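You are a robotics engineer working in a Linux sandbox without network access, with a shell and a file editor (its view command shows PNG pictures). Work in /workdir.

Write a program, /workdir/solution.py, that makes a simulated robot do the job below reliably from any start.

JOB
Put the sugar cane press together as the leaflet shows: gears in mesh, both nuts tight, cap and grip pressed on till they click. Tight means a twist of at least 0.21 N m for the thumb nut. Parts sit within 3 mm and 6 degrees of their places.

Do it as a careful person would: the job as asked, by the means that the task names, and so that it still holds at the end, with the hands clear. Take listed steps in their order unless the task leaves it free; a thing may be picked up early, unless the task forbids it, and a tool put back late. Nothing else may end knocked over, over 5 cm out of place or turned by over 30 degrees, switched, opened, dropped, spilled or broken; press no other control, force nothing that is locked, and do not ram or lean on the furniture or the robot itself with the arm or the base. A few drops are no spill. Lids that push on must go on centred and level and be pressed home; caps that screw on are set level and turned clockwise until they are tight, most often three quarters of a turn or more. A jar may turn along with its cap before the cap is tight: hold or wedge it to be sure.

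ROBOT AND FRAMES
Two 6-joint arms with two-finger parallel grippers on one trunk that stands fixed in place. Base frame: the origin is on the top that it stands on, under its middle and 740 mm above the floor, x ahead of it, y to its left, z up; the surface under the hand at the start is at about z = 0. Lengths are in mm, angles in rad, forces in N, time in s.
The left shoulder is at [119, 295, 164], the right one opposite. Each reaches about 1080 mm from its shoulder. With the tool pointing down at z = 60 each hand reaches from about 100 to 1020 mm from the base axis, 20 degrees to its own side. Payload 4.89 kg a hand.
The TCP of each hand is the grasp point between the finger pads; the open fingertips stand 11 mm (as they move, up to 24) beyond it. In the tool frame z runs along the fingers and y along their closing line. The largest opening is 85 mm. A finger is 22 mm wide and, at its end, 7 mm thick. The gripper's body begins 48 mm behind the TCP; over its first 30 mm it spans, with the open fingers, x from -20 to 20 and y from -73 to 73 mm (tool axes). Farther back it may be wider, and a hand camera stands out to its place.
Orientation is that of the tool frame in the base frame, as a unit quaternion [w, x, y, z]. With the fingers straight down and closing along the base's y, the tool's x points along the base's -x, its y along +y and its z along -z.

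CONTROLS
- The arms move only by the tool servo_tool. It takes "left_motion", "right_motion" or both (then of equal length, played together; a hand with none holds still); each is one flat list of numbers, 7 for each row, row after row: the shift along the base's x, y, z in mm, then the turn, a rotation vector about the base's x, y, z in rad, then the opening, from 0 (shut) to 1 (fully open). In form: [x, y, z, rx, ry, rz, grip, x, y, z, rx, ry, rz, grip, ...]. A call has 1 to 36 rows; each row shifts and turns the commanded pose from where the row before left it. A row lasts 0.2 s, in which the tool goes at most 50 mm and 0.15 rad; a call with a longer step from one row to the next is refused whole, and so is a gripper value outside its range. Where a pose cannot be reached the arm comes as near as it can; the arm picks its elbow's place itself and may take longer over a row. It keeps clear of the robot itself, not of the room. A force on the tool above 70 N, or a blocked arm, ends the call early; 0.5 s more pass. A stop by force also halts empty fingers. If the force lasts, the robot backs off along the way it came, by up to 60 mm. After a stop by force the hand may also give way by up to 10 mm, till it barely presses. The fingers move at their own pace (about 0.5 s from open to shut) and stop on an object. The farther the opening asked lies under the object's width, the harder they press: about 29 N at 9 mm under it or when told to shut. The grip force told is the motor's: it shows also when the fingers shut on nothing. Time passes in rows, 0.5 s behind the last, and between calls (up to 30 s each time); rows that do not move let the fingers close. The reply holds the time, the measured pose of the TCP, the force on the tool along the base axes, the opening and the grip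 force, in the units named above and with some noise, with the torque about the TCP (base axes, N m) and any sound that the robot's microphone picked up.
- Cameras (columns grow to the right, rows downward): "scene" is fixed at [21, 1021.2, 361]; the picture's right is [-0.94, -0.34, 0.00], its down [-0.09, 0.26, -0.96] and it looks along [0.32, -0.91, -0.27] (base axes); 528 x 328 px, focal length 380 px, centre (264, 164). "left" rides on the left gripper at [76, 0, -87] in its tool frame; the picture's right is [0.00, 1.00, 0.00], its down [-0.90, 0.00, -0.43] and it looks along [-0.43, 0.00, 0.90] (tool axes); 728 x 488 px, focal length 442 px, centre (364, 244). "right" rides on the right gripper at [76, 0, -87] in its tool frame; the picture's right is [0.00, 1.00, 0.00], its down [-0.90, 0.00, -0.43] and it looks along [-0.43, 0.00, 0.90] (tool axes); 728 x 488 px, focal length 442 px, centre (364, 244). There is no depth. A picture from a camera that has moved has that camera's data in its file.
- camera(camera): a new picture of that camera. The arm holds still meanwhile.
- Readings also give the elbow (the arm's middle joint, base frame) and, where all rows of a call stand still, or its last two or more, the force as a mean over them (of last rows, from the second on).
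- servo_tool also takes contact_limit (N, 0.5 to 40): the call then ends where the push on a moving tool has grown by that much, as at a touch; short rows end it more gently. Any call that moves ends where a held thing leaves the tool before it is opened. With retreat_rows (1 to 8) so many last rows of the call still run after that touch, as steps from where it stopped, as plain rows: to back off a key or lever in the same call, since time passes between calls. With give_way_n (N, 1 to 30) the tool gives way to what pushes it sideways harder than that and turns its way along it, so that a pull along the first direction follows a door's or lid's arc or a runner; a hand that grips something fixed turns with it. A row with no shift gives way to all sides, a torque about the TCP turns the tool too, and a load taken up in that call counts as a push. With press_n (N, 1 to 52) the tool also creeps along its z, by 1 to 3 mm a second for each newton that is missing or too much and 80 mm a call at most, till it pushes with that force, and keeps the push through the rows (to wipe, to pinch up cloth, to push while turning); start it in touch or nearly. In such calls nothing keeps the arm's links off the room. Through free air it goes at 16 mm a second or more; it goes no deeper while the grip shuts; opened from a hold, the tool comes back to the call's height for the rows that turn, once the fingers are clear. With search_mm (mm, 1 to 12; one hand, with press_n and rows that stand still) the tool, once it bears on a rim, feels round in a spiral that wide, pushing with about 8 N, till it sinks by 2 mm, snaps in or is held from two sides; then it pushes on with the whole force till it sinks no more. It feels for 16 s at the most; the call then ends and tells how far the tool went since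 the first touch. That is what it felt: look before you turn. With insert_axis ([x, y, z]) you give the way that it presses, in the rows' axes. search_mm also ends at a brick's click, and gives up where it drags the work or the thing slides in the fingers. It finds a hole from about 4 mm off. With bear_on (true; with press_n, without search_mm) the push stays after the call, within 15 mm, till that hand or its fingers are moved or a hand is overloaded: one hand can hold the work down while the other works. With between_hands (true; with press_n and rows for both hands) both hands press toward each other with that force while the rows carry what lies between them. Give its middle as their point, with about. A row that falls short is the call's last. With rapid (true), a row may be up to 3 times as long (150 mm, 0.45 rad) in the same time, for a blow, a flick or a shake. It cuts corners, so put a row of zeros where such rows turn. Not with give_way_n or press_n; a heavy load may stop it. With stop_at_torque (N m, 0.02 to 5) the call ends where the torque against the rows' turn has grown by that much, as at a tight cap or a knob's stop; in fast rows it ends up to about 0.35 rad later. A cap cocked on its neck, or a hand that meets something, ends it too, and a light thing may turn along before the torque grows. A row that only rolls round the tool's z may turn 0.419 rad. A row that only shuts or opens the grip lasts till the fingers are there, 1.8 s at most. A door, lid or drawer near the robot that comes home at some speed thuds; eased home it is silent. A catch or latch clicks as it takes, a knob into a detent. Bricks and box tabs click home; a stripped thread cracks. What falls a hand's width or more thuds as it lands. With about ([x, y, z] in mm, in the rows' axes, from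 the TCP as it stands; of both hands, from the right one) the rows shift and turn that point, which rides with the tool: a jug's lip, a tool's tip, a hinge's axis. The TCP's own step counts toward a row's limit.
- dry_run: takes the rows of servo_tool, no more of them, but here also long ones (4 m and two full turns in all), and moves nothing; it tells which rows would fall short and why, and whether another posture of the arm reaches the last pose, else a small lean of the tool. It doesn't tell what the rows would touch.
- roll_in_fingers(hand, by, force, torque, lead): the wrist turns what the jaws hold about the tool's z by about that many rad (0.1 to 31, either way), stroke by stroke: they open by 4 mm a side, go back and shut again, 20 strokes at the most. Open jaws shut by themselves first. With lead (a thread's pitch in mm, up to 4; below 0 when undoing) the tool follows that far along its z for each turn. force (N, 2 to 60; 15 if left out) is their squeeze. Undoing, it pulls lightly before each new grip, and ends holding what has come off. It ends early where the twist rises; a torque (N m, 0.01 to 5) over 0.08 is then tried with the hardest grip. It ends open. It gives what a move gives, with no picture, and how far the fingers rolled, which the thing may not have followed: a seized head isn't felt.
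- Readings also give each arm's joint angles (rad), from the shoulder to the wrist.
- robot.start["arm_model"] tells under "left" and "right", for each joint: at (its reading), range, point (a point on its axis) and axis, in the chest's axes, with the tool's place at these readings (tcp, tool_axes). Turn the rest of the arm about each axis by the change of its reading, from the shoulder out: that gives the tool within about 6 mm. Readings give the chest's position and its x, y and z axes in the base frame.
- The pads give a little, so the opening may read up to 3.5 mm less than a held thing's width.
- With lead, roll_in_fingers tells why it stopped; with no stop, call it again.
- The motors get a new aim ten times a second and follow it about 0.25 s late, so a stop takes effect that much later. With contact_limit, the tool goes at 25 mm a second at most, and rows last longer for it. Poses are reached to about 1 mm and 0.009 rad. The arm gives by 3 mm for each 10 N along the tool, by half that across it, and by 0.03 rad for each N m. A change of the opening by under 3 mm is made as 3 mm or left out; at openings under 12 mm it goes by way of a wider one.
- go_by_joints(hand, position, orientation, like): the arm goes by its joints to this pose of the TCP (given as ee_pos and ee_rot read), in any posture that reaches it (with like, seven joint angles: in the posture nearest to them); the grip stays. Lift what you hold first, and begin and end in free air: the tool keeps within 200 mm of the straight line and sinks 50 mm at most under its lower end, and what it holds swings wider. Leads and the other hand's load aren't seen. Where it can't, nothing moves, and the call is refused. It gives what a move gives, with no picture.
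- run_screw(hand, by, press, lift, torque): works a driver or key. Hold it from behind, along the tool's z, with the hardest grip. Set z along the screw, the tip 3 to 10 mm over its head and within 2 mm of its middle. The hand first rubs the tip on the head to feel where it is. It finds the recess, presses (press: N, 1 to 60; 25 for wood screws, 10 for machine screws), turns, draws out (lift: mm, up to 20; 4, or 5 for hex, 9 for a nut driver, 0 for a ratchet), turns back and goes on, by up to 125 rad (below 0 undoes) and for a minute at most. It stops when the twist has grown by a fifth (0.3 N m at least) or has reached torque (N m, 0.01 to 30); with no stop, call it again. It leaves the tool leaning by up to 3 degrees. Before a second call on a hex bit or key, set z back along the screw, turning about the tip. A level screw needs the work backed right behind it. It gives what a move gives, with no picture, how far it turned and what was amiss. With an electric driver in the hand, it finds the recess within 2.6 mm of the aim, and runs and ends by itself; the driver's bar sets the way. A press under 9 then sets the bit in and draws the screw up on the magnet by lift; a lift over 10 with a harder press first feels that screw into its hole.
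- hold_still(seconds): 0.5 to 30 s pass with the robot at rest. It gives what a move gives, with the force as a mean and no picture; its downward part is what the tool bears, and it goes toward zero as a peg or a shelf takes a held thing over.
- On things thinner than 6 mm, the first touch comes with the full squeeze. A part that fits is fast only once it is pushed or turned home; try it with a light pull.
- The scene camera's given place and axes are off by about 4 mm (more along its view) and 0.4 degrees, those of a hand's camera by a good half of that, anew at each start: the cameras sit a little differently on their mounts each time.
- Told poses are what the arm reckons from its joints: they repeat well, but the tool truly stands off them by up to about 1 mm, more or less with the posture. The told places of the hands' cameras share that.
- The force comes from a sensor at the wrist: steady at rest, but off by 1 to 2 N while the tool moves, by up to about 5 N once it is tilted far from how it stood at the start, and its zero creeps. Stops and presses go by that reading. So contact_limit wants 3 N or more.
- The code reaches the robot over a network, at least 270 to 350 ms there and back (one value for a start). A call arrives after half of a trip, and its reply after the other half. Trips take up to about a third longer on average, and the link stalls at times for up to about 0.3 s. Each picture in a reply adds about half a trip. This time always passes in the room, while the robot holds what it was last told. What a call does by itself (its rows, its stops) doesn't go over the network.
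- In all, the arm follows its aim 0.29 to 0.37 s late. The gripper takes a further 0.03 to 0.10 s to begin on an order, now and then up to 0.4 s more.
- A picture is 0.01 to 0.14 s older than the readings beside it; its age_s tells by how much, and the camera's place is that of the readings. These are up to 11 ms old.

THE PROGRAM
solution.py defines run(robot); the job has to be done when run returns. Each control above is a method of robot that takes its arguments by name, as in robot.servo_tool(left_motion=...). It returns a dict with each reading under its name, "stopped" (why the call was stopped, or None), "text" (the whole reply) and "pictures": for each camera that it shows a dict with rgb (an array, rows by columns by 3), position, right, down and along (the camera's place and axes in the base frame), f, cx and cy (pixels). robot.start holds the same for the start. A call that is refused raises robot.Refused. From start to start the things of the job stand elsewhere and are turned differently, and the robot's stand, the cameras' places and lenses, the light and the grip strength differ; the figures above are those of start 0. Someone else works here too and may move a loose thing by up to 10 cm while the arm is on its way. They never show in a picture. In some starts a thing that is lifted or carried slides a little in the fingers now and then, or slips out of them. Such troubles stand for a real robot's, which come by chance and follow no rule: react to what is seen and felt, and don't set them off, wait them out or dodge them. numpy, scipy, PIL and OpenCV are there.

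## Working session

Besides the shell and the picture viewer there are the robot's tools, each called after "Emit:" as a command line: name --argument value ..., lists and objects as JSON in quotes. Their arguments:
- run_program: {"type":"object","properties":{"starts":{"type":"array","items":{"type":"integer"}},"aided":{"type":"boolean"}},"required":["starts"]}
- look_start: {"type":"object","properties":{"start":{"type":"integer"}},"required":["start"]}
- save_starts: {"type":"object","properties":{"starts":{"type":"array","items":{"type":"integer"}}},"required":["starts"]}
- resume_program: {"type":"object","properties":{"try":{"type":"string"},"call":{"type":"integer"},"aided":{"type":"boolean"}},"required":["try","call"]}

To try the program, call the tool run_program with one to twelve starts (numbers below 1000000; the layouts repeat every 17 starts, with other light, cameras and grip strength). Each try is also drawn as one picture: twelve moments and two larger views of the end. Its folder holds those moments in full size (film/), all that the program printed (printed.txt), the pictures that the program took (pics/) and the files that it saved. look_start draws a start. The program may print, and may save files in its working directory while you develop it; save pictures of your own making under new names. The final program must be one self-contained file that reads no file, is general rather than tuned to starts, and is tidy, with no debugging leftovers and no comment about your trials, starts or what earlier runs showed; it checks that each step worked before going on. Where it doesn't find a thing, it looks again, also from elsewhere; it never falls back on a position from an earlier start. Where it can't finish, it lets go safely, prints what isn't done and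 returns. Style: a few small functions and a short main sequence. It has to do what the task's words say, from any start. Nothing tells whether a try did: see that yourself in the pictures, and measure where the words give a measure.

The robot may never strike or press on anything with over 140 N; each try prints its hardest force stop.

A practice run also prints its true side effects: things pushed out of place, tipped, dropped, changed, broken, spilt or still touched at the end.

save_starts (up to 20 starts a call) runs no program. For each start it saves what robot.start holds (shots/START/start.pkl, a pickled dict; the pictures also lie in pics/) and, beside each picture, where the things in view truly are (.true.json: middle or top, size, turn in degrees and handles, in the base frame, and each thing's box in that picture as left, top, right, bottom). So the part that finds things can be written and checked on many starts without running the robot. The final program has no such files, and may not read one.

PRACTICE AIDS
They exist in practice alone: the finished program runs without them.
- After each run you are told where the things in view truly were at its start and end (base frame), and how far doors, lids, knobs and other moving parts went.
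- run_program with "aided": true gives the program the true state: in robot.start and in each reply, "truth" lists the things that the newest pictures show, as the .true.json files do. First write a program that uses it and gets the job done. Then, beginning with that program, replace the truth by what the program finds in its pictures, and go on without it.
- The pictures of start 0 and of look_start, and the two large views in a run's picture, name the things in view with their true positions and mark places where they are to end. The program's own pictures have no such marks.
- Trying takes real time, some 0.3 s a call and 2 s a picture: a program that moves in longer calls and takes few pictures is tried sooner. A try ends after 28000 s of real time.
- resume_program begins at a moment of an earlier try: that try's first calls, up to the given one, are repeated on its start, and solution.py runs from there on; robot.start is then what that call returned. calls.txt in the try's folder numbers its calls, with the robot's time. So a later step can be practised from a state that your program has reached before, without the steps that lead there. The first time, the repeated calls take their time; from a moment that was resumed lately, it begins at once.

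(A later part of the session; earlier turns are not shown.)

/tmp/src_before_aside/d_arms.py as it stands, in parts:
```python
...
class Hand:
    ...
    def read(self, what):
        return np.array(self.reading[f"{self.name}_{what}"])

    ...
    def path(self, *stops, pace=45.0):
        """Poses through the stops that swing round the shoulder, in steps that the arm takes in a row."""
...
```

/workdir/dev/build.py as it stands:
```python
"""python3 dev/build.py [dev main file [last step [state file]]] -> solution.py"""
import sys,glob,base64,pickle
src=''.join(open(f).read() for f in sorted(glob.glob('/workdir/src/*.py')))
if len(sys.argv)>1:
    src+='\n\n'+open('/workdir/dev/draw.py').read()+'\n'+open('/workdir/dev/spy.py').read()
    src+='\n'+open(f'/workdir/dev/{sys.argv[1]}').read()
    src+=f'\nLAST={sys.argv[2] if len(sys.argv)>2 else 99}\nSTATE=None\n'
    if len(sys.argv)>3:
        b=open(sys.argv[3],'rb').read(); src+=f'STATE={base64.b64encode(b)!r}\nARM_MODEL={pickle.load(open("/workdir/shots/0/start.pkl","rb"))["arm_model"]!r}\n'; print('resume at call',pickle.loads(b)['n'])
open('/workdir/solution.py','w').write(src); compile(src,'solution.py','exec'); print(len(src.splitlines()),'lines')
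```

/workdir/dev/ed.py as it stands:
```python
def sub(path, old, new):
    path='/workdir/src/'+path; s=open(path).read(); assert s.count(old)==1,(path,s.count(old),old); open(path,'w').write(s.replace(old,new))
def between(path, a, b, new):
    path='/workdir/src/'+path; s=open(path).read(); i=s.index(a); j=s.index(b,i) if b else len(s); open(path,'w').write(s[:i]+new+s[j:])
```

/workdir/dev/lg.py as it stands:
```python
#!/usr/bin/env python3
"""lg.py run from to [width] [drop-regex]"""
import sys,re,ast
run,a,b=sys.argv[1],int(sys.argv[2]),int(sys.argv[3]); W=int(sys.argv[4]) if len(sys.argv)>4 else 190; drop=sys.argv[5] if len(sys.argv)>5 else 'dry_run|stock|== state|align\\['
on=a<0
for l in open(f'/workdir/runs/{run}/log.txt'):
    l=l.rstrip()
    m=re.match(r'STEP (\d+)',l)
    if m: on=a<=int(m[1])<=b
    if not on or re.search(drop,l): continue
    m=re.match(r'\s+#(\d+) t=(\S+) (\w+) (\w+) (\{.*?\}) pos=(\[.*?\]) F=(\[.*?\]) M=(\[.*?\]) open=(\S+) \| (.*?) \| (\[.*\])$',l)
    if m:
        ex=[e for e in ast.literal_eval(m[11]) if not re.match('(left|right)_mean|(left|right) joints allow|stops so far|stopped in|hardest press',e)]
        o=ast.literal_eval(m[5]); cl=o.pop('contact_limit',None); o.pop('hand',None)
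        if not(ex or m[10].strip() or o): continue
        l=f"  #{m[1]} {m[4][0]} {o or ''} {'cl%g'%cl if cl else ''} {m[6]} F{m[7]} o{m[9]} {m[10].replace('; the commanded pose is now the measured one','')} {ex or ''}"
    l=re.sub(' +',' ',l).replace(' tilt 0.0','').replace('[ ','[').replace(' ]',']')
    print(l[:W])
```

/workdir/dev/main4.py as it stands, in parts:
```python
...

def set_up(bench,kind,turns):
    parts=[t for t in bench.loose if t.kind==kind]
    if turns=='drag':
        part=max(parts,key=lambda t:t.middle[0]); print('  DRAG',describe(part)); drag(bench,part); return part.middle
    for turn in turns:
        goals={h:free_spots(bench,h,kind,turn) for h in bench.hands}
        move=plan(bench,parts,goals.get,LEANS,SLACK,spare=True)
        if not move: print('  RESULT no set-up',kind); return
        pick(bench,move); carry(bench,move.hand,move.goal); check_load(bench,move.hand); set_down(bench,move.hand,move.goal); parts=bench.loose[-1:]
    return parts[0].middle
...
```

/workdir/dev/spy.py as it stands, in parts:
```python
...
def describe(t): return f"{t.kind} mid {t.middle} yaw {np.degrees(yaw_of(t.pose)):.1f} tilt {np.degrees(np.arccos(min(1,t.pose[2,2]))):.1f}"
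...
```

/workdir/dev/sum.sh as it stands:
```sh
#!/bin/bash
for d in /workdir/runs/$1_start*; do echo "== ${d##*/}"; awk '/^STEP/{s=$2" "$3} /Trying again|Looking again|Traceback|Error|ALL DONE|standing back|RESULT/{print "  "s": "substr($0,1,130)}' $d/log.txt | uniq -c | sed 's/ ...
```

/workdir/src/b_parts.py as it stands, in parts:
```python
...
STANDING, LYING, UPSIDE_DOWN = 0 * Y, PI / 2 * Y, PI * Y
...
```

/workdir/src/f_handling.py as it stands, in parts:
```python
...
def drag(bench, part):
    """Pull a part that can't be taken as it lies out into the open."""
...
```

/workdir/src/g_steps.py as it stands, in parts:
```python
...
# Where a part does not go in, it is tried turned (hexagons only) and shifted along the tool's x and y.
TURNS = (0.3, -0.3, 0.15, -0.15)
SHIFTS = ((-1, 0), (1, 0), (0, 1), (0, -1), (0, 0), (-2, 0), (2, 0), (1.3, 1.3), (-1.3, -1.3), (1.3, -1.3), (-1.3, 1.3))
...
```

```bash
cd /workdir && python3 - <<'E'
import sys; sys.path.insert(0,'dev')
from ed import *
sub('g_steps.py','TURNS = (0.3, -0.3, 0.15, -0.15)','TURNS = (0.2, -0.2, 0.4, -0.4)')
s=open('dev/main4.py').read()
a=s.index('SCEN={'); b=s.index('def set_up')
s=s[:a]+'''SCEN={512.1:[('nut','drag'),('gear','drag'),('bushing',[LYING]),('cap','drag'),('washer','drag'),('crank','drag')],
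      499.6:[('grip','drag'),('bushing','drag'),('spacer','lydrag'),('side roller','lydrag'),('pan','drag')]}

'''+s[b:]
s=s.replace("""    for turn in turns:
        goals""","""    if turns=='lydrag':
        set_up(bench,kind,[LYING]); part=bench.loose[-1]; print('  DRAG',describe(part)); drag(bench,part); return part.middle
    for turn in turns:
        goals""")
open('dev/main4.py','w').write(s)
E
python3 dev/build.py main4.py 99
```

```text
1894 lines
```

Emit:
run_program --starts '[9,11,46,42,44,38,35,36]' --aided false

```text
start 9: the program ran to its end; ended at 1288 s after 747 calls; force stops 0; side effects: none; picture: runs/033_start9/film.png
truly, at the start (base frame, mm): juice pan middle [352.0, -270.0, 8.0], turned -87.0 degrees; side roller middle [272.0, 528.0, 58.0], turned -97.0 degrees; drive roller middle [439.0, 157.0, 67.0], turned -94.0 degrees; side roller middle [485.0, 315.0, 58.0], turned 109.0 degrees; spacer tube middle [311.0, 297.0, 52.0], turned -88.0 degrees; washer middle [306.0, 407.0, 18.0], turned -88.0 degrees; spacer tube middle [313.0, 237.0, 52.0], turned -88.0 degrees; washer middle [308.0, 357.0, 18.0], turned -88.0 degrees; top plate middle [448.0, -232.0, 5.0], turned 88.0 degrees; bronze bushing middle [191.0, 143.0, 7.0], turned -119.0 degrees; gear wheel middle [219.0, 423.0, 7.0], turned -10.0 degrees; gear wheel middle [176.0, 293.0, 7.0], turned 167.0 degrees; gear wheel middle [405.0, 57.0, 7.0], turned -173.0 degrees; press crank middle [227.0, -462.0, 20.0], turned -83.0 degrees; thumb nut middle [357.0, -35.0, 7.0], turned -32.0 degrees; crank grip middle [174.0, -256.0, 13.0], turned -61.0 degrees
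truly, at the end (base frame, mm): juice pan middle [352.0, -270.0, 8.0], turned -87.0 degrees; side roller middle [272.0, 528.0, 58.0], turned -97.0 degrees; drive roller middle [439.0, 157.0, 67.0], turned -94.0 degrees; side roller middle [485.0, 315.0, 58.0], turned 109.0 degrees; spacer tube middle [303.0, 293.0, 52.0], turned -85.0 degrees; washer middle [293.0, 403.0, 18.0], turned -85.0 degrees; spacer tube middle [309.0, 234.0, 52.0], turned -85.0 degrees; washer middle [289.0, 362.0, 15.0], turned -85.0 degrees; top plate middle [448.0, -232.0, 5.0], turned 88.0 degrees; bronze bushing middle [191.0, 143.0, 7.0], turned -119.0 degrees; gear wheel middle [219.0, 423.0, 7.0], turned -10.0 degrees; gear wheel middle [176.0, 293.0, 7.0], turned 167.0 degrees; gear wheel middle [429.0, 50.0, 7.0], turned -174.0 degrees; press crank middle [560.0, -486.0, 20.0], turned -120.0 degrees; thumb nut middle [381.0, -36.0, 7.0], turned -31.0 degrees; roller holder middle [400.0, 320.0, 10.0], turned -90.0 degrees

start 11: the program ran to its end; ended at 1676 s after 860 calls; force stops 0; side effects: none; picture: runs/033_start11/film.png
truly, at the start (base frame, mm): juice pan middle [404.0, -254.0, 8.0], turned -94.0 degrees; side roller middle [563.0, 456.0, 58.0], turned 177.0 degrees; drive roller middle [590.0, 361.0, 67.0], turned 112.0 degrees; side roller middle [229.0, 131.0, 58.0], turned 85.0 degrees; spacer tube middle [326.0, 333.0, 52.0], turned -92.0 degrees; washer middle [329.0, 443.0, 18.0], turned -92.0 degrees; spacer tube middle [324.0, 273.0, 52.0], turned -92.0 degrees; washer middle [328.0, 393.0, 18.0], turned -92.0 degrees; top plate middle [504.0, -248.0, 5.0], turned -88.0 degrees; bronze bushing middle [503.0, 106.0, 7.0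], turned -169.0 degrees; gear wheel middle [218.0, 440.0, 7.0], turned -57.0 degrees; bronze bushing middle [410.0, -106.0, 7.0], turned 114.0 degrees; gear wheel middle [417.0, 200.0, 7.0], turned -80.0 degrees; bronze bushing middle [179.0, -210.0, 7.0], turned 86.0 degrees; press crank middle [86.0, -171.0, 20.0], turned -83.0 degrees; thumb nut middle [446.0, 5.0, 7.0], turned 172.0 degrees
truly, at the end (base frame, mm): juice pan middle [401.0, -254.0, 8.0], turned -94.0 degrees; drive roller middle [590.0, 361.0, 67.0], turned 112.0 degrees; spacer tube middle [425.0, 109.0, 44.0], turned -152.0 degrees; washer middle [329.0, 443.0, 18.0], turned -92.0 degrees; spacer tube middle [324.0, 273.0, 52.0], turned -92.0 degrees; washer middle [328.0, 393.0, 18.0], turned -92.0 degrees; top plate middle [504.0, -248.0, 5.0], turned -88.0 degrees; bronze bushing middle [486.0, 122.0, 7.0], turned -170.0 degrees; gear wheel middle [218.0, 440.0, 7.0], turned -57.0 degrees; bronze bushing middle [410.0, -106.0, 7.0], turned 114.0 degrees; gear wheel middle [417.0, 200.0, 7.0], turned -80.0 degrees; bronze bushing middle [179.0, -210.0, 7.0], turned 86.0 degrees; press crank middle [86.0, -171.0, 20.0], turned -83.0 degrees; thumb nut middle [446.0, 5.0, 7.0], turned 172.0 degrees; thumb nut middle [502.0, -9.0, 7.0], turned -118.0 degrees; crank grip middle [575.0, -486.0, 31.0], turned 164.0 degrees

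start 46: the program ran to its end; ended at 2208 s after 1016 calls; force stops 0; side effects: none; picture: runs/033_start46/film.png
truly, at the start (base frame, mm): juice pan middle [414.0, -208.0, 8.0], turned -68.0 degrees; side roller middle [628.0, 291.0, 23.0], turned 107.0 degrees; side roller middle [583.0, 436.0, 58.0], turned -121.0 degrees; spacer tube middle [393.0, 371.0, 52.0], turned -91.0 degrees; washer middle [394.0, 481.0, 18.0], turned -91.0 degrees; spacer tube middle [392.0, 311.0, 52.0], turned -91.0 degrees; washer middle [393.0, 431.0, 18.0], turned -91.0 degrees; top plate middle [613.0, -336.0, 5.0], turned 63.0 degrees; bronze bushing middle [275.0, 195.0, 7.0], turned -175.0 degrees; gear wheel middle [304.0, 380.0, 7.0], turned -32.0 degrees; bronze bushing middle [230.0, 6.0, 7.0], turned 50.0 degrees; gear wheel middle [305.0, 599.0, 7.0], turned 118.0 degrees; bronze bushing middle [407.0, -426.0, 7.0], turned 157.0 degrees; gear wheel middle [144.0, 34.0, 7.0], turned 155.0 degrees; press crank middle [111.0, -121.0, 20.0], turned -139.0 degrees; thumb nut middle [507.0, 158.0, 7.0], turned 25.0 degrees
truly, at the end (base frame, mm): juice pan middle [363.0, 50.0, 38.0], turned -90.0 degrees; side roller middle [380.0, 2.0, 90.0], turned -14.0 degrees; drive roller middle [380.0, 50.0, 99.0], turned 90.0 degrees; side roller middle [380.0, 98.0, 90.0], turned 166.0 degrees; spacer tube middle [380.0, -68.0, 74.0], turned -152.0 degrees; washer middle [380.0, -68.0, 130.0], turned -161.0 degrees; spacer tube middle [380.0, 168.0, 74.0], turned 167.0 degrees; washer middle [380.0, 168.0, 130.0], turned -124.0 degrees; top plate middle [380.0, 50.0, 124.0], turned 90.0 degrees; gear wheel middle [380.0, 50.0, 140.0], turned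 -150.0 degrees; gear wheel middle [380.0, 98.0, 140.0], turned 45.0 degrees; gear wheel middle [380.0, 3.0, 140.0], turned -134.0 degrees; press crank middle [380.0, -2.0, 168.0], turned -90.0 degrees; thumb nut middle [380.0, 168.0, 138.0], turned 5.0 degrees; thumb nut middle [380.0, -68.0, 138.0], turned 4.0 degrees; crank grip middle [379.0, -55.0, 188.0], turned 75.0 degrees

start 42: the program ran to its end; ended at 2392 s after 1137 calls; force stops 0; side effects: none; picture: runs/033_start42/film.png
truly, at the start (base frame, mm): juice pan middle [110.0, -181.0, 8.0], turned -68.0 degrees; side roller middle [299.0, 398.0, 58.0], turned -20.0 degrees; drive roller middle [580.0, 201.0, 23.0], turned -159.0 degrees; side roller middle [527.0, 103.0, 58.0], turned 148.0 degrees; spacer tube middle [395.0, 381.0, 52.0], turned -83.0 degrees; washer middle [382.0, 490.0, 18.0], turned -83.0 degrees; spacer tube middle [403.0, 321.0, 52.0], turned -83.0 degrees; washer middle [388.0, 440.0, 18.0], turned -83.0 degrees; top plate middle [576.0, -332.0, 5.0], turned -87.0 degrees; bronze bushing middle [457.0, 32.0, 7.0], turned -164.0 degrees; gear wheel middle [288.0, 204.0, 7.0], turned 107.0 degrees; bronze bushing middle [342.0, -240.0, 7.0], turned -52.0 degrees; bronze bushing middle [312.0, 53.0, 7.0], turned 84.0 degrees; gear wheel middle [282.0, 290.0, 7.0], turned 94.0 degrees; press crank middle [413.0, -342.0, 20.0], turned -97.0 degrees; thumb nut middle [219.0, 89.0, 7.0], turned -92.0 degrees
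truly, at the end (base frame, mm): juice pan middle [363.0, 50.0, 38.0], turned -90.0 degrees; side roller middle [380.0, 2.0, 90.0], turned -134.0 degrees; drive roller middle [380.0, 50.0, 99.0], turned 32.0 degrees; side roller middle [380.0, 98.0, 90.0], turned 106.0 degrees; spacer tube middle [380.0, -68.0, 74.0], turned -143.0 degrees; washer middle [380.0, 168.0, 130.0], turned -123.0 degrees; spacer tube middle [380.0, 168.0, 74.0], turned 172.0 degrees; top plate middle [380.0, 50.0, 124.0], turned 90.0 degrees; gear wheel middle [380.0, 98.0, 140.0], turned 105.0 degrees; gear wheel middle [380.0, 50.0, 140.0], turned -29.0 degrees; gear wheel middle [380.0, 2.0, 140.0], turned 45.0 degrees; press crank middle [381.0, -1.0, 168.0], turned -89.0 degrees; thumb nut middle [380.0, 168.0, 138.0], turned -175.0 degrees; crank grip middle [381.0, -55.0, 188.0], turned 60.0 degrees; shaft cap middle [380.0, 50.0, 166.0], turned -100.0 degrees; roller holder middle [533.0, 399.0, 10.0], turned -67.0 degrees

start 44: the program ran to its end; ended at 2580 s after 1299 calls; force stops 0; side effects: none; picture: runs/033_start44/film.png
truly, at the start (base frame, mm): juice pan middle [165.0, -247.0, 8.0], turned 97.0 degrees; side roller middle [323.0, 320.0, 58.0], turned -160.0 degrees; drive roller middle [493.0, 44.0, 67.0], turned -84.0 degrees; side roller middle [559.0, 265.0, 58.0], turned -37.0 degrees; spacer tube middle [323.0, 470.0, 52.0], turned -83.0 degrees; washer middle [310.0, 579.0, 18.0], turned -83.0 degrees; spacer tube middle [330.0, 410.0, 52.0], turned -83.0 degrees; washer middle [316.0, 529.0, 18.0], turned -83.0 degrees; top plate middle [475.0, -146.0, 5.0], turned -68.0 degrees; bronze bushing middle [226.0, 399.0, 7.0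], turned -178.0 degrees; gear wheel middle [465.0, 663.0, 7.0], turned -50.0 degrees; bronze bushing middle [346.0, -104.0, 7.0], turned -98.0 degrees; gear wheel middle [240.0, 320.0, 7.0], turned 177.0 degrees; bronze bushing middle [247.0, 221.0, 7.0], turned 62.0 degrees; gear wheel middle [451.0, 305.0, 7.0], turned -7.0 degrees; press crank middle [520.0, 159.0, 20.0], turned 0.0 degrees
truly, at the end (base frame, mm): juice pan middle [363.0, 149.0, 38.0], turned -90.0 degrees; side roller middle [380.0, 198.0, 90.0], turned 166.0 degrees; drive roller middle [380.0, 151.0, 99.0], turned -90.0 degrees; side roller middle [380.0, 102.0, 90.0], turned -135.0 degrees; spacer tube middle [380.0, 268.0, 74.0], turned -114.0 degrees; washer middle [380.0, 32.0, 130.0], turned -141.0 degrees; spacer tube middle [381.0, 32.0, 74.0], turned -142.0 degrees; washer middle [380.0, 268.0, 130.0], turned -100.0 degrees; top plate middle [380.0, 150.0, 124.0], turned 90.0 degrees; gear wheel middle [380.0, 198.0, 140.0], turned -135.0 degrees; gear wheel middle [380.0, 151.0, 140.0], turned 91.0 degrees; gear wheel middle [380.0, 102.0, 140.0], turned 45.0 degrees; press crank middle [380.0, 99.0, 168.0], turned -90.0 degrees; thumb nut middle [380.0, 268.0, 138.0], turned -168.0 degrees; thumb nut middle [380.0, 32.0, 138.0], turned -101.0 degrees; crank grip middle [380.0, 46.0, 188.0], turned 43.0 degrees

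start 38: the program ran to its end; ended at 1975 s after 932 calls; force stops 0; side effects: none; picture: runs/033_start38/film.png
truly, at the start (base frame, mm): juice pan middle [230.0, -415.0, 8.0], turned -28.0 degrees; side roller middle [260.0, 384.0, 23.0], turned 75.0 degrees; drive roller middle [477.0, -98.0, 67.0], turned -49.0 degrees; side roller middle [521.0, 35.0, 58.0], turned -79.0 degrees; spacer tube middle [393.0, 284.0, 52.0], turned -95.0 degrees; spacer tube middle [389.0, 224.0, 52.0], turned -95.0 degrees; top plate middle [470.0, -316.0, 5.0], turned 105.0 degrees; bronze bushing middle [565.0, -193.0, 7.0], turned -173.0 degrees; gear wheel middle [500.0, 526.0, 7.0], turned -79.0 degrees; bronze bushing middle [510.0, -30.0, 7.0], turned 72.0 degrees; gear wheel middle [291.0, 299.0, 7.0], turned 180.0 degrees; bronze bushing middle [348.0, -227.0, 7.0], turned 42.0 degrees; press crank middle [259.0, -292.0, 20.0], turned -178.0 degrees; thumb nut middle [486.0, 152.0, 7.0], turned 169.0 degrees; crank grip middle [615.0, -433.0, 13.0], turned -39.0 degrees; shaft cap middle [375.0, -360.0, 8.0], turned 30.0 degrees
truly, at the end (base frame, mm): juice pan middle [363.0, 0.0, 38.0], turned -90.0 degrees; side roller middle [380.0, -48.0, 90.0], turned -134.0 degrees; drive roller middle [380.0, 0.0, 99.0], turned -29.0 degrees; side roller middle [380.0, 48.0, 90.0], turned -79.0 degrees; spacer tube middle [381.0, -118.0, 74.0], turned -140.0 degrees; spacer tube middle [379.0, 118.0, 74.0], turned -80.0 degrees; washer middle [380.0, 118.0, 130.0], turned -126.0 degrees; top plate middle [380.0, 0.0, 124.0], turned -90.0 degrees; gear wheel middle [380.0, 48.0, 140.0], turned 163.0 degrees; gear wheel middle [380.0, -48.0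, 140.0], turned 106.0 degrees; gear wheel middle [380.0, 1.0, 140.0], turned -88.0 degrees; press crank middle [380.0, -51.0, 168.0], turned -89.0 degrees; thumb nut middle [380.0, 118.0, 138.0], turned 129.0 degrees; thumb nut middle [380.0, -118.0, 138.0], turned -66.0 degrees; crank grip middle [381.0, -104.0, 188.0], turned 179.0 degrees; shaft cap middle [380.0, 1.0, 166.0], turned 92.0 degrees

start 35: the program ran to its end; ended at 2674 s after 1336 calls; force stops 0; side effects: none; picture: runs/033_start35/film.png
truly, at the start (base frame, mm): juice pan middle [372.0, -337.0, 8.0], turned 2.0 degrees; side roller middle [407.0, 462.0, 58.0], turned 68.0 degrees; drive roller middle [541.0, -191.0, 67.0], turned 145.0 degrees; side roller middle [578.0, 261.0, 58.0], turned 145.0 degrees; spacer tube middle [413.0, 269.0, 52.0], turned -87.0 degrees; washer middle [407.0, 379.0, 18.0], turned -87.0 degrees; spacer tube middle [416.0, 209.0, 52.0], turned -87.0 degrees; washer middle [410.0, 329.0, 18.0], turned -87.0 degrees; top plate middle [550.0, -395.0, 5.0], turned -82.0 degrees; bronze bushing middle [455.0, -253.0, 7.0], turned 133.0 degrees; gear wheel middle [197.0, 338.0, 7.0], turned 114.0 degrees; bronze bushing middle [363.0, -252.0, 7.0], turned -85.0 degrees; gear wheel middle [230.0, 174.0, 7.0], turned -167.0 degrees; gear wheel middle [510.0, -77.0, 7.0], turned -97.0 degrees; press crank middle [201.0, -196.0, 20.0], turned 30.0 degrees; thumb nut middle [472.0, 76.0, 7.0], turned 131.0 degrees
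truly, at the end (base frame, mm): juice pan middle [364.0, -50.0, 38.0], turned -90.0 degrees; side roller middle [380.0, -2.0, 90.0], turned -14.0 degrees; drive roller middle [380.0, -50.0, 99.0], turned 151.0 degrees; side roller middle [380.0, -98.0, 90.0], turned 46.0 degrees; spacer tube middle [380.0, -168.0, 74.0], turned -132.0 degrees; washer middle [380.0, -168.0, 130.0], turned -154.0 degrees; spacer tube middle [380.0, 68.0, 74.0], turned 158.0 degrees; washer middle [380.0, 68.0, 130.0], turned -116.0 degrees; top plate middle [380.0, -50.0, 124.0], turned 90.0 degrees; gear wheel middle [380.0, -50.0, 140.0], turned 31.0 degrees; gear wheel middle [380.0, -2.0, 140.0], turned 164.0 degrees; gear wheel middle [380.0, -98.0, 140.0], turned -136.0 degrees; press crank middle [380.0, -102.0, 168.0], turned -90.0 degrees; thumb nut middle [380.0, 68.0, 138.0], turned -152.0 degrees; thumb nut middle [380.0, -168.0, 138.0], turned 42.0 degrees; crank grip middle [380.0, -155.0, 188.0], turned -16.0 degrees

start 36: the program ran to its end; ended at 2048 s after 1066 calls; force stops 0; side effects: none; picture: runs/033_start36/film.png
truly, at the start (base frame, mm): juice pan middle [430.0, -351.0, 8.0], turned -113.0 degrees; side roller middle [680.0, 388.0, 58.0], turned -153.0 degrees; side roller middle [177.0, 63.0, 58.0], turned -94.0 degrees; spacer tube middle [341.0, 335.0, 52.0], turned -84.0 degrees; washer middle [330.0, 445.0, 18.0], turned -84.0 degrees; spacer tube middle [348.0, 276.0, 52.0], turned -84.0 degrees; washer middle [335.0, 395.0, 18.0], turned -84.0 degrees; top plate middle [567.0, -297.0, 5.0], turned -90.0 degrees; bronze bushing middle [285.0, -114.0, 7.0], turned 62.0 degrees; gear wheel middle [234.0, 208.0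, 7.0], turned -100.0 degrees; bronze bushing middle [291.0, 8.0, 7.0], turned 1.0 degrees; gear wheel middle [559.0, 77.0, 7.0], turned -175.0 degrees; bronze bushing middle [485.0, 43.0, 7.0], turned 172.0 degrees; gear wheel middle [496.0, -51.0, 7.0], turned -41.0 degrees; thumb nut middle [151.0, 285.0, 7.0], turned 54.0 degrees; crank grip middle [211.0, -409.0, 13.0], turned -143.0 degrees
truly, at the end (base frame, mm): juice pan middle [364.0, 1.0, 38.0], turned -90.0 degrees; side roller middle [380.0, 48.0, 90.0], turned 164.0 degrees; drive roller middle [380.0, 0.0, 99.0], turned 92.0 degrees; side roller middle [380.0, -48.0, 90.0], turned -136.0 degrees; spacer tube middle [381.0, -118.0, 74.0], turned -144.0 degrees; washer middle [380.0, -118.0, 130.0], turned -141.0 degrees; spacer tube middle [380.0, 118.0, 74.0], turned -69.0 degrees; washer middle [380.0, 118.0, 130.0], turned -112.0 degrees; top plate middle [380.0, 0.0, 124.0], turned 90.0 degrees; bronze bushing middle [380.0, 0.0, 126.0], turned 15.0 degrees; gear wheel middle [380.0, 1.0, 140.0], turned -29.0 degrees; bronze bushing middle [380.0, -48.0, 126.0], turned -72.0 degrees; gear wheel middle [380.0, 48.0, 140.0], turned 164.0 degrees; gear wheel middle [380.0, -48.0, 140.0], turned -134.0 degrees; press crank middle [381.0, -51.0, 168.0], turned -88.0 degrees; thumb nut middle [380.0, 118.0, 138.0], turned 32.0 degrees
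```

```bash
cd /workdir && dev/sum.sh 033
```

```text
== 033_start11
  0 grip:   RESULT ok grip  grip mid [ 574.23 -484.89   72.3 ] yaw -30.0 tilt 0.0
  1 bushing:   RESULT ok bushing  bushing mid [484.28 122.01  47.8 ] yaw -0.0 tilt 0.0
      2   2 spacer: Trying again: the spacer does not lie as it seemed to
  2 spacer:   RESULT ok spacer  spacer mid [425.07 109.79  85.3 ] yaw 120.0 tilt 0.0
  3 side:   RESULT ok side roller  side roller mid [ 290.99 -184.36   97.  ] yaw 170.6 tilt 0.0
  4 pan:   RESULT ok pan  pan mid [ 399.31 -253.04   47.29] yaw -94.2 tilt 0.2
== 033_start35
  0 pan: Trying again: the pan has slipped out of the fingers.
  4 spacer: Trying again: the spacer has slipped out of the fingers.
  17 crank: Trying again: the crank has slipped out of the fingers.
  19 grip: ALL DONE
== 033_start36
  19 grip: ALL DONE
== 033_start38
  19 grip: ALL DONE
== 033_start42
  11 washer: Trying again: the washer does not lie as it seemed to.
  12 nut: Trying again: the nut does not lie as it seemed to.
  19 grip: ALL DONE
== 033_start44
  6 plate: Trying again: the plate has slipped out of the fingers.
  9 bushing: Trying again: the bushing has slipped out of the fingers.
  9 bushing: Trying again: the bushing had to be tipped over.
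  17 crank: Trying again: the crank has slipped out of the fingers.
  19 grip: ALL DONE
== 033_start46
  8 bushing: Trying again: the bushing does not lie as it seemed to.
  19 grip: ALL DONE
== 033_start9
  0 nut:   RESULT ok nut  nut mid [380.04 -35.59  48.2 ] yaw 0.0 tilt 0.0
  1 gear:   RESULT ok gear  gear mid [427.36  50.2   47.3 ] yaw 6.6 tilt 0.0
  2 bushing: Trying again: (set-up) the bushing does not lie as it seemed to
  2 bushing:   RESULT ok bushing  bushing mid [ 106.43 -165.95   47.8 ] yaw 0.0 tilt 0.0
  3 cap:   RESULT ok cap  cap mid [176.71 -60.18  48.5 ] yaw -0.0 tilt 0.1
  4 washer:   RESULT ok washer  washer mid [292.86 402.54  57.65] yaw 0.0 tilt 0.0
  5 crank:   RESULT ok crank  crank mid [ 559.91 -484.71   59.05] yaw -119.8 tilt 0.2
```

```bash
cd /workdir && dev/lg.py 033_start11 2 3 170 | head -70; echo ------; dev/lg.py 033_start9 2 2 170 | head -30; echo -----;  dev/lg.py 033_start9 4 4 170 | head -30
```

```text
STEP 2 spacer
 #311 plan left spacer mid [325.66 332.8 52.5] yaw 0.0 from [482.64 -0.06 86.17 -0.82 -0.27 -0.02] room [19.03 25. 40.49] to [483.17 170.85 24.11] [-0.12 0.48 -1.55] room
 #319 examine spacer mid [326.58 333.28 52.69] yaw 0.0 moved [0.92 0.48 0.19] 0deg clear 0.67
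 #332 l cl4 [482.9, 169.9, 26.4] F[-0.5, -1.3, 0.2] o19.2 touch 
 #332 let go spacer mid [500.32 199.61 12.18] yaw -30.7 tilt 90.2
 DRAG spacer mid [500. 200. 9.97] yaw -30.0 tilt 90.0
 SET UP DONE
 new spacer mid [507.37 222.04 9.97] yaw -134.7 tilt 90.0
 gone spacer mid [506.47 224.15 9.97] yaw -30.0 tilt 90.0
 truth set()
 plan: none [] 305cpu
 plan: none [] 305cpu
 #415 plan left spacer mid [507.37 222.04 9.97] yaw -134.7 tilt 90.0 from [459.36 -0.68 29.07 0.05 0.5 -1.12] room [3.42 25. 22.45] to [434.55 93.46 52.17] [-0.84 0.2 0.2
 #423 examine spacer mid [507.31 216.66 9.97] yaw -138.0 tilt 90.0 moved [-0.05 -5.38 0.] 3deg clear 0.14
Trying again: the spacer does not lie as it seemed to
 new spacer mid [406.13 -209.84 14.25] yaw -96.2 tilt 90.0
 gone spacer mid [507.31 216.66 9.97] yaw -138.0 tilt 90.0
 truth set()
 plan: none [] 358cpu
 plan: none [] 358cpu
 #490 plan right spacer mid [406.13 -209.84 14.25] yaw -96.2 tilt 90.0 from [342.23 0.24 33.35 0.17 0.47 -1.63] room [4.92 25. inf] to [309.1 -185. 52.17] [-0.77 0.4 0.11
 #498 examine spacer mid [407.61 -204.76 14.94] yaw -93.7 tilt 90.0 moved [1.48 5.07 0.69] 3deg clear 0.17
Trying again: the spacer does not lie as it seemed to
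 new spacer mid [501.68 192.87 9.97] yaw -135.4 tilt 90.0
 gone spacer mid [407.61 -204.76 14.94] yaw -93.7 tilt 90.0
 truth set()
 plan: none [] 446cpu
 plan: none [] 446cpu
 #569 plan left spacer mid [501.68 192.87 9.97] yaw -135.4 tilt 90.0 from [472.52 -0.74 29.07 0.03 0.5 -1.18] room [3.42 21.79 25.09] to [434.55 93.46 52.17] [-0.84 0.2 0
 #577 examine spacer mid [499.42 195.57 9.97] yaw -135.1 tilt 90.0 moved [-2.26 2.7 0.] 0deg clear 0.52
 #588 l cl4 [434.6, 94.1, 52.2] F[-3.3, -1.8, 1.2] o20.0 touch 
 #588 let go spacer mid [425.32 110.37 43.75] yaw 119.7 tilt 0.2
 #593 plan left spacer mid [425. 110. 44.5] yaw 120.0 from [478.81 -0.7 86.33 0. 0. -0.16] room [25. 25. inf] to [329.98 167.72 116.33] [0. 0. 0.14] room [13.07 13.08 inf
 #601 examine spacer mid [425.04 109.58 44.5] yaw 120.0 moved [0.04 -0.42 0.] 0deg clear 0.54
 RESULT ok spacer spacer mid [425.07 109.79 85.3] yaw 120.0
 #611 l cl4 [425.0, 109.6, 86.5] F[-0.8, 0.2, 0.1] o19.7 touch 
 #611 let go spacer mid [425.27 109.49 44.8] yaw 120.0
STEP 3 side roller
 #616 plan left side roller mid [562.81 456.11 58.] yaw 0.0 from [301.63 0.32 108.28 0.72 -0.47 0.71] room [25. 25. inf] to [208.06 -10.4 36.59] [-0.52 0.18 0.99] room [1
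 #624 examine side roller mid [561.41 456.44 58.] yaw 4.7 moved [-1.41 0.33 0.] 0deg clear 0.36
 #637 load moved [-8.2 1.15 8.69] 11.5deg
 #639 let go side roller mid [229.33 34.87 26.02] yaw -46.7 tilt 88.5
 DRAG side roller mid [230. 35. 22.78] yaw -30.0 tilt 90.0
 SET UP DONE
 truth set()
 plan: none [] 558cpu
 plan: none [] 558cpu
 #720 plan right side roller mid [171.56 17.17 22.78] yaw -119.5 tilt 90.0 from [352.13 1.4 34.65 0.47 -0.17 -0.04] room [12.88 21.63 29.81] to [301.87 -185. 40.85] [-0.7
 #728 examine side roller mid [172.37 17.59 22.78] yaw -119.5 tilt 90.0 moved [0.82 0.42 0.] 0deg clear 0.38
 #737 load moved [-1.04 -0.01 0.6] 0.0deg
 #739 r cl4 [303.3, -184.5, 41.3] F[2.3, 3.0, -4.1] o44.8 touch 
 #739 let go side roller mid [290.93 -184.34 57.57] yaw -179.9 tilt 0.2
 #744 plan right side roller mid [290. -185. 58.] yaw 180.0 from [328.9 0.8 111.51 0. -0. 0.11] room [25. 25. inf] to [329.52 98.46 143.51] [0. -0. 0.07] room [25. 25. in
 #752 examine side roller mid [291.33 -184.42 58.] yaw 170.6 moved [1.33 0.58 0.] 0deg clear 0.47
 RESULT ok side roller side roller mid [290.99 -184.36 97.] yaw 170.6
 #760 r cl4 [291.9, -184.1, 112.0] F[0.9, 0.1, -3.2] o13.5 touch 
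 #760 let go side roller mid [291.99 -184.05 57.8] yaw 170.6 tilt 0.1
------
STEP 2 bushing
 #290 plan right bushing mid [118.78 -108. 7.] yaw 0.0 from [305.73 0.85 31.27 -0.13 0.63 -2.36] room [7.26 24.77 32.82] to [545. -314.27 24.6] [-0.12 0.76 0.94] room [11
 #298 examine bushing mid [128.81 -102.26 7.] yaw 180.0 tilt 180.0 moved [10.03 5.74 0.] 180deg clear 0.02
Trying again: (set-up) the bushing does not lie as it seemed to
 SET UP DONE
 new bushing mid [107.4 -166.3 7.] yaw 0.0
 gone bushing mid [128.81 -102.26 7.] yaw 180.0 tilt 180.0
 truth set()
 plan: none ['bushing mid [107.4 -166.3 7.] yaw 0.0'] 256cpu
 #396 plan right bushing mid [107.4 -166.3 7.] yaw 0.0 from [296.19 1.3 31.3 -0.15 0.09 0.05] room [7.62 25. inf] to [281.05 49.72 150.3] [-0.17 0.05 0.07] room [25. 25. 
 #404 examine bushing mid [106.95 -165.77 7.] yaw 0.0 moved [-0.45 0.53 0.] 0deg clear 0.75
 RESULT ok bushing bushing mid [106.43 -165.95 47.8] yaw 0.0
 #415 r cl4 [109.2, -163.6, 31.2] F[-0.4, -1.0, 0.9] o28.5 touch 
 #415 let go bushing mid [107.13 -165.65 7.7] yaw 0.0
-----
STEP 4 washer
 DRAG washer mid [309.28 357.2 18.] yaw 0.0
 #529 l cl3 [317.8, 365.4, 45.2] F[-0.7, -1.2, -0.6] o0.0 touch 
 SET UP DONE
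 new rack mid [304.09 318.38 8.5] yaw -86.8
 new spacer mid [309.38 233.65 52.5] yaw 0.0
 new spacer mid [304.07 293.13 52.5] yaw 0.0
 new washer mid [293.56 402.28 18.06] yaw 0.0
 new washer mid [42.98 260.13 15.11] yaw 0.0
 gone rack mid [310.35 322.28 8.5] yaw -88.1
 gone washer mid [307.64 407.59 18.] yaw 0.0
 gone washer mid [249.28 357.2 18.] yaw 0.0
 gone spacer mid [311.62 297.73 52.5] yaw 0.0
 gone spacer mid [314.06 237.72 52.5] yaw 0.0
 truth set()
 plan: none ['washer mid [293.56 402.28 18.06] yaw 0.0', 'washer mid [42.98 260.13 15.11] yaw 0.0'] 317cpu
 #602 plan left washer mid [293.56 402.28 18.06] yaw 0.0 from [278.39 -0.11 36.73 -0.17 0.03 0.65] room [4.44 19.35 inf] to [283.62 116.76 148.66] [-0.16 -0.06 -0.04] roo
 #610 examine washer mid [293.01 402.81 18.23] yaw 0.0 moved [-0.56 0.52 0.17] 0deg clear 0.74
 RESULT ok washer washer mid [292.86 402.54 57.65] yaw 0.0
 #621 l cl4 [296.1, 402.2, 37.4] F[0.6, 0.7, -0.9] o22.7 touch 
 #621 let go washer mid [293.36 402.84 18.25] yaw 0.0
```

```bash
cd /workdir && dev/lg.py 033_start42 11 12 170 | cut -c1-170 | head -50; echo ------; dev/lg.py 033_start46 8 8 170 | head -20; echo; dev/lg.py 033_start46 1 3 170 | head -50
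```

```text
STEP 11 washer 118.0
 #505 plan left washer mid [388.54 440.36 18.] yaw 0.0 from [329.08 0.06 35.12 0. 0. -0.04] room [4.31 25. inf] to [380.25 -67.76 147.12] [0. 0. 0.03] room [5.31 25. inf]
 #513 examine washer mid [393.09 442.23 19.85] yaw 0.0 moved [4.55 1.86 1.85] 0deg clear 0.13
Trying again: the washer does not lie as it seemed to.
 new rack mid [436.34 419.58 8.5] yaw -55.9
 new washer mid [416.31 448.53 19.08] yaw 0.0
 gone rack mid [392.54 405.41 8.5] yaw -83.1
 gone washer mid [393.09 442.23 19.85] yaw 0.0
 truth set()
 #582 plan left washer mid [416.31 448.53 19.08] yaw 0.0 from [357.36 0.08 36.2 0. 0. -0.06] room [5.4 25. inf] to [380.25 -67.76 147.12] [0. 0. 0.03] room [5.31 25. inf]
 #590 examine washer mid [416.31 448.73 19.08] yaw 0.0 moved [-0. 0.2 -0.01] 0deg clear 0.64
 #598 entered turn 0 above seat [-0.15 0.04 10.08]
 #599 l cl7 [380.3, -67.7, 152.7] F[-0.4, 0.2, 1.5] o24.1 touch 
 #599 let go washer mid [380.51 -67.9 135.98] yaw -74.6 tilt 0.2
 #608 locate[install] washer mid [380.29 -68.15 130.55] yaw -75.0 moved [0.03 -0.39 0.55] clear 0.73
STEP 12 nut -118.0
 #611 plan left nut mid [219.32 88.61 7.] yaw 0.0 from [367.56 -1.12 26.87 0. 0. 0.04] room [4.61 25. inf] to [380.21 168.24 157.87] [0. 0. -0.07] room [16.61 25. inf] 22
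 #619 examine nut mid [215.52 80.33 7.] yaw 180.0 tilt 180.0 moved [-3.79 -8.28 0.] 180deg clear 0.01
Trying again: the nut does not lie as it seemed to.
 new nut mid [162.99 135.13 7.] yaw 0.0
 gone nut mid [215.52 80.33 7.] yaw 180.0 tilt 180.0
 truth set()
 #688 plan left nut mid [162.99 135.13 7.] yaw 0.0 from [302.79 -1.22 26.87 0. 0. 0.02] room [4.61 25. inf] to [380.21 168.24 157.87] [0. 0. -0.07] room [16.61 25. inf] 2
 #696 examine nut mid [163.22 135.16 7.] yaw 0.0 moved [0.23 0.02 0.] 0deg clear 0.65
 #715 entered turn 0 above seat [-0.55 -0.54 9.2]
 #716 l {'by': 31, 'torque': 0.3, 'lead': 2.0} [380.1, 168.0, 162.6] F[0.2, 0.2, 0.3] o41.2 ['fingers rolled=18.326', 'strokes=7']
 #717 l {'by': 31, 'torque': 0.3, 'lead': 2.0} [380.0, 167.6, 158.5] F[0.1, -0.1, 0.8] o41.2 ['fingers rolled=15.882', 'strokes=6']
 #718 l {'by': 31, 'torque': 0.3, 'lead': 2.0} [380.2, 167.9, 157.5] F[0.0, 0.2, 0.3] o41.2 the twist at the wrist rose to the torque asked for ['fingers rolled=5.306', '
 #718 let go nut mid [380.41 167.67 137.4] yaw -23.5 tilt 0.9
 #727 locate[install] nut mid [379.63 168.02 138.4] yaw 30.0 moved [-0.58 -0.22 0.4] clear 0.64
------
STEP 8 bushing 0.0
 #443 plan left bushing mid [230.49 5.83 7.] yaw 0.0 from [448.02 -1.18 29.75 0. 0. -0.09] room [7.64 25. inf] to [380.49 49.92 148.75] [0. 0. 0.2] room [7.64 22.25 inf] 
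 #451 examine bushing mid [225.38 -9.39 7.] yaw 0.0 moved [-5.12 -15.22 0.] 0deg clear 0.01
Trying again: the bushing does not lie as it seemed to.
 new bushing mid [154.81 -25.79 7.] yaw 0.0
 gone bushing mid [225.38 -9.39 7.] yaw 0.0
 truth set()
 #522 plan right bushing mid [407.13 -425.08 7.] yaw 0.0 from [347.26 -0.01 29.75 0. -0. 0.11] room [7.64 25. inf] to [379.1 50.85 148.75] [-0. -0. 1.52] room [7.64 22. i
 #530 examine bushing mid [407.06 -425.28 7.] yaw 0.0 moved [-0.07 -0.21 0.] 0deg clear 0.68
 #542 load moved [-0. 0. -1.2] 0.0deg
 #544 entered turn 0 above seat [0.07 -0.17 7.7]
 #545 r cl7 [379.9, 50.3, 152.7] F[-0.7, -0.2, 0.5] o28.6 touch 
 #545 let go bushing mid [379.48 50.76 131.5] yaw -15.0 tilt 0.2
 #554 locate[install] bushing mid [378.95 50.68 127.48] yaw -14.9 moved [-0.14 -0.16 1.48] clear 0.65

STEP 1 side roller -48
 #130 plan left side roller mid [583.61 435.96 58.] yaw 0.0 from [523.95 0.03 111.51 0. 0. 0.03] room [25. 25. 35.54] to [380.32 97.92 143.51] [0. 0. 0.03] room [25. 25. 
 #138 examine side roller mid [584.19 435.47 58.] yaw -1.0 moved [0.59 -0.49 0.] 0deg clear 0.44
 #144 load moved [0.01 -0.01 1.2] 0.0deg
 #150 entered turn 0 above seat [0.7 -0.15 7.8]
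 #151 let go side roller mid [380.63 97.44 89.] yaw -46.0 tilt 0.3
 #160 locate[install] side roller mid [380.73 98.1 89.78] yaw -44.5 moved [0.41 0.19 -0.22] clear 0.44
STEP 2 drive roller 0
 plan: none ['drive roller mid [179.36 356.48 67.] yaw 0.0'] 135cpu
 plan: none ['drive roller mid [179.36 356.48 67.] yaw 0.0'] 135cpu
 #167 plan left drive roller mid [179.36 356.48 67.] yaw 0.0 from [299.59 -0.36 112.35 -0.64 -0.07 0.28] room [25. 25. inf] to [237.51 102.49 112.35] [-0.63 -0.12 0.05] r
 #175 examine drive roller mid [180.76 356.77 67.] yaw -13.2 moved [1.4 0.29 0.] 0deg clear 0.62
 #181 load moved [-1.55 0.01 1.83] 0.0deg
 #183 l cl4 [238.3, 102.0, 112.0] F[-0.4, 1.0, -4.2] o13.6 touch 
 #183 let go drive roller mid [230.34 109.39 64.39] yaw -42.9 tilt 0.3
 #188 plan left drive roller mid [230. 110. 67.] yaw -43.2 from [353.69 -1.07 111.51 0. 0. 0.07] room [25. 25. inf] to [380.49 49.92 143.51] [0. 0. 0.2] room [14.4 25. in
 #196 examine drive roller mid [230.29 109.67 67.] yaw -39.2 moved [0.29 -0.33 0.] 0deg clear 0.44
 #205 entered turn 0 above seat [-0.14 -1.05 7.5]
 #206 l cl7 [380.3, 49.8, 143.6] F[-0.5, 0.1, -2.6] o13.6 touch 
 #206 let go drive roller mid [380.29 49.51 98.8] yaw -40.8 tilt 0.4
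 #215 locate[install] drive roller mid [380.14 49.71 98.76] yaw -38.1 moved [-0.35 -0.21 -0.24] clear 0.49
STEP 3 side roller 48
 plan: none [] 150cpu
 plan: none [] 150cpu
 plan: none ['side roller mid [629.05 291.26 22.78] yaw 17.0 tilt 90.0'] 151cpu
 plan: none ['side roller mid [629.05 291.26 22.78] yaw 17.0 tilt 90.0'] 153cpu
 #218 plan left side roller mid [629.05 291.26 22.78] yaw 17.0 tilt 90.0 from [481.87 -0.35 35.65 0.27 0.21 -0.34] room [4.71 19.83 inf] to [515. -31.31 35.65] [0.22 -0.2
 #226 examine side roller mid [627.92 290.93 22.78] yaw 17.2 tilt 90.0 moved [-1.13 -0.33 0.] 0deg clear 0.38
 #235 load moved [-5.19 0. 2.94] 2.2deg
 #237 l cl4 [515.0, -25.3, 36.6] F[-0.5, 1.1, -3.3] o45.2 touch 
 #237 let go side roller mid [514.82 -69.77 20.93] yaw -118.2 tilt 89.8
 plan: none [] 197cpu
 plan: none [] 197cpu
 #244 plan right side roller mid [515. -70. 22.78] yaw -90.0 tilt 90.0 from [485.65 0.36 33.28 0.22 0.6 -1.47] room [11.82 25. inf] to [405.5 -245. 82.81] [-0.73 0.24 0.0
 #252 examine side roller mid [505. -63.72 22.78] yaw -90.4 tilt 90.0 moved [-10. 6.28 -0.] 0deg clear 0.36
 #258 load moved [-1.84 0. 1.54] 0.0deg
 #260 r cl4 [405.7, -245.0, 83.8] F[1.0, -1.1, -4.0] o44.9 touch 
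 #260 let go side roller mid [394.95 -244.96 56.77] yaw 179.7 tilt 0.3
 #265 plan right side roller mid [395. -245. 58.] yaw 180.0 from [378. 0.48 111.51 0. -0. 0.12] room [25. 25. inf] to [379.2 2.85 143.51] [0. 0. -0.9] room [21.35 25. inf
 #273 examine side roller mid [394.26 -244.97 58.] yaw 160.7 moved [-0.74 0.03 0.] 0deg clear 0.42
 #291 entered turn 0 above seat [-0.28 -0.39 7.4]
 #292 r cl7 [379.4, 2.8, 143.9] F[0.3, -0.3, -2.8] o13.6 touch 
 #292 let go side roller mid [379.25 2.71 90.1] yaw -109.5 tilt 0.2
 #301 locate[install] side roller mid [378.57 3.03 90.71] yaw -108.0 moved [-0.63 0.18 0.71] clear 0.50
```

```bash
cd /workdir && ls runs/033_start11 | head -30; grep -n "take_stock" runs/033_start11/log.txt
```

```text
calls.txt
film
film.png
log.txt
pics
pics.pkl
printed.txt
shots0.png
solution.py
state0.pkl
state1.pkl
state2.pkl
state3.pkl
state4.pkl
state5.pkl
stock166.pkl
stock284.pkl
stock410.pkl
stock487.pkl
stock564.pkl
stock717.pkl
stock837.pkl
stock90.pkl
35:  #90 take_stock  24 views 96s
94:  #166 take_stock grip 20 views 58s
163:  #284 take_stock bushing 20 views 33s
237:  #410 take_stock spacer 20 views 51s
273:  #487 take_stock spacer 26 views 46s
309:  #564 take_stock spacer 26 views 80s
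408:  #717 take_stock roller 20 views 69s
481:  #837 take_stock pan 20 views 109s
```

View /workdir/runs/033_start11/shots0.png

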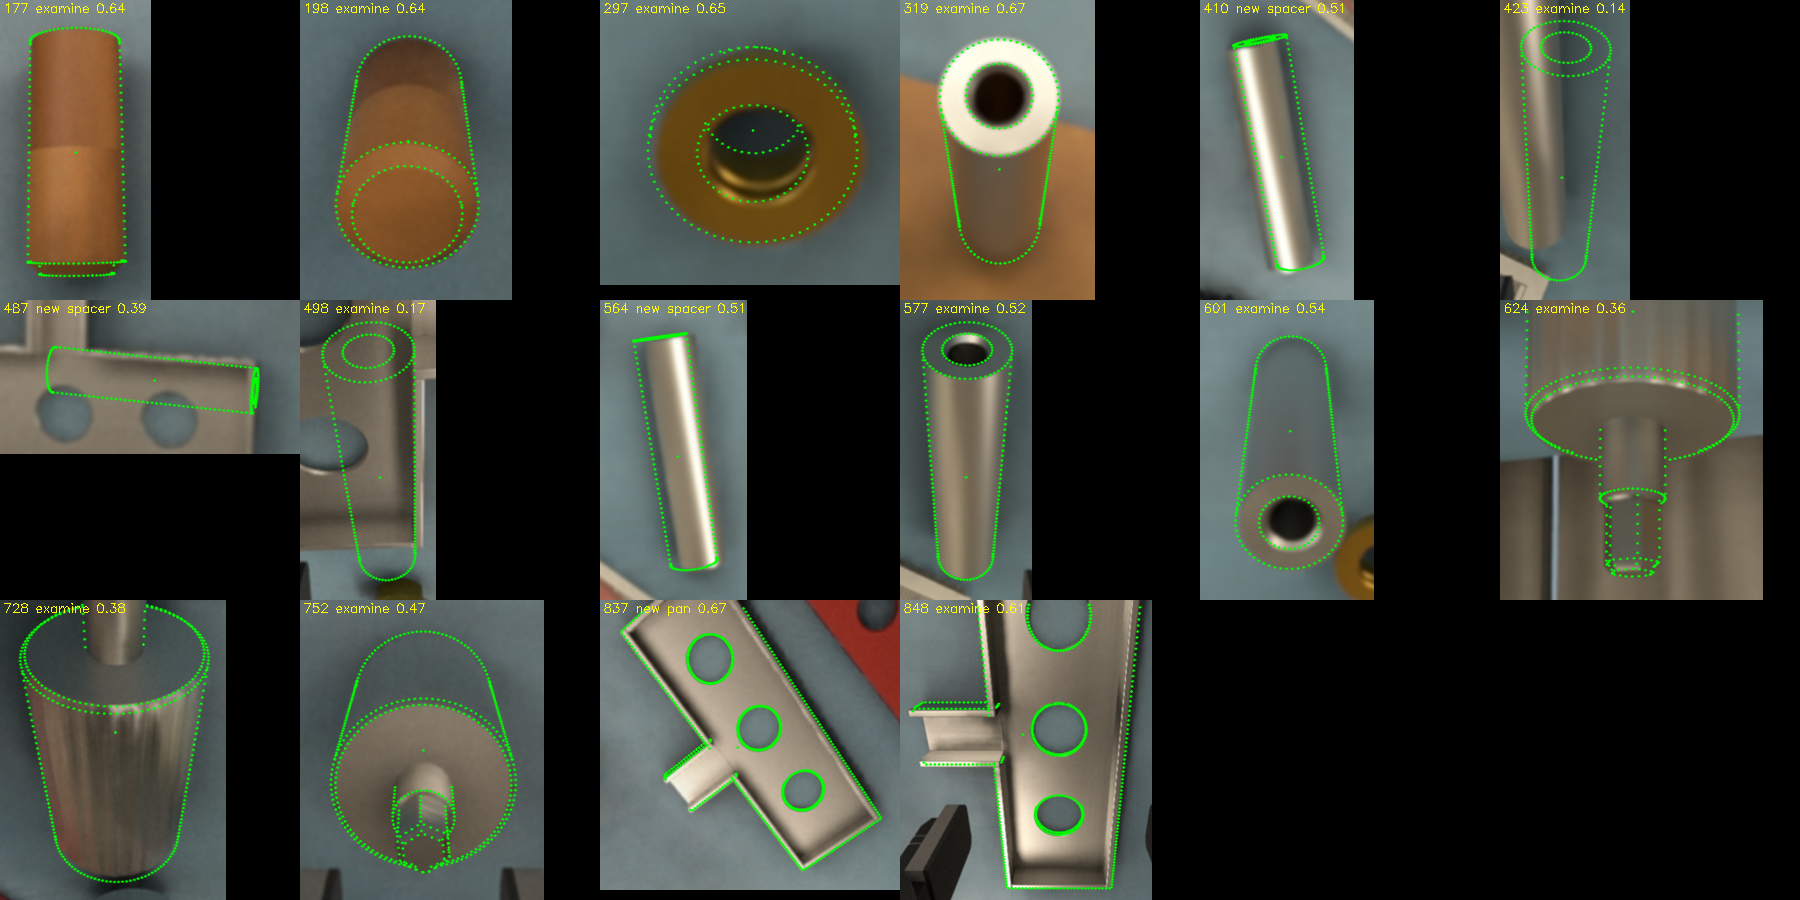

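```bash
cd /workdir && cat dev/n3.py; sed -n 1,60p dev/n2.py
```

```text
"""redo stored take_stock calls and compare: n3.py glob..."""
import sys; PAT=sys.argv[1:]
exec(open('/workdir/dev/n2.py').read())
for pat in PAT:
  for f in sorted(glob.glob(f'/workdir/runs/{pat}.pkl')):
    run,n=f.split('/')[-2],int(f.split('stock')[-1][:-4]); b,st=bench_stock(run,n)
    if 'ns' not in st: continue
    hs,V,_=views_of(run,f'stock{n}'); vs=[V.call(k) for k in st['ns']]; ref=b.loose; b.loose=[Thing(*t) for t in st['old']]; t0=time.time()
    hints=[]
    if st['wanted']:
        step=STEPS[len(b.built)-1]; goal=step.goals(b.hands[0])[0]; hints=[Thing(step.kind,at(z=z)@goal) for z in(0,step.entry-step.z)]
    if len(b.fixed)==4: b.fixed[3:3]=[Thing('brink',at(0,b.built[0].pose[1,3]+s*650,0,y)) for s,y in((-1,PI),(1,0))]+[Thing('brink',at(-45,0,0,PI/2))]
    b.take_stock(vs,st['wanted'],hints)
    same=lambda a,c:a.kind==c.kind and np.linalg.norm(a.middle-c.middle)<2.5 and tilt_between(a.pose,c.pose)<.2
    d=lambda t:f'{t.kind}{t.middle.round()}t{np.degrees(tilt_between(t.pose,np.eye(4))):.0f}'
    print(run,n,st['wanted'],f'{time.time()-t0:.0f}s','was',[d(t) for t in ref if not any(same(t,u) for u in b.loose)],'now',[d(t) for t in b.loose if not any(same(t,u) for u in ref)],flush=True)
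import sys,re; sys.argv=sys.argv[:1]
exec(open('/workdir/dev/g1.py').read())
def bench_stock(run,n):
    st=pickle.load(open(f'/workdir/runs/{run}/stock{n}.pkl','rb')); b=Bench(FakeRobot())
    for g in('fixed','built','loose'): setattr(b,g,[Thing(*t) for t in st[g]])
    for h,(c,m,bs,g) in zip(b.hands,st['hands']):
        h.correction,h.mounts,h.base=c,[m],bs
        h.reading=dict(h.reading); h.reading[h.name+'_ee_pos']=[500,430*h.side,410]
    b.use=lambda h:None
    return b,st
```

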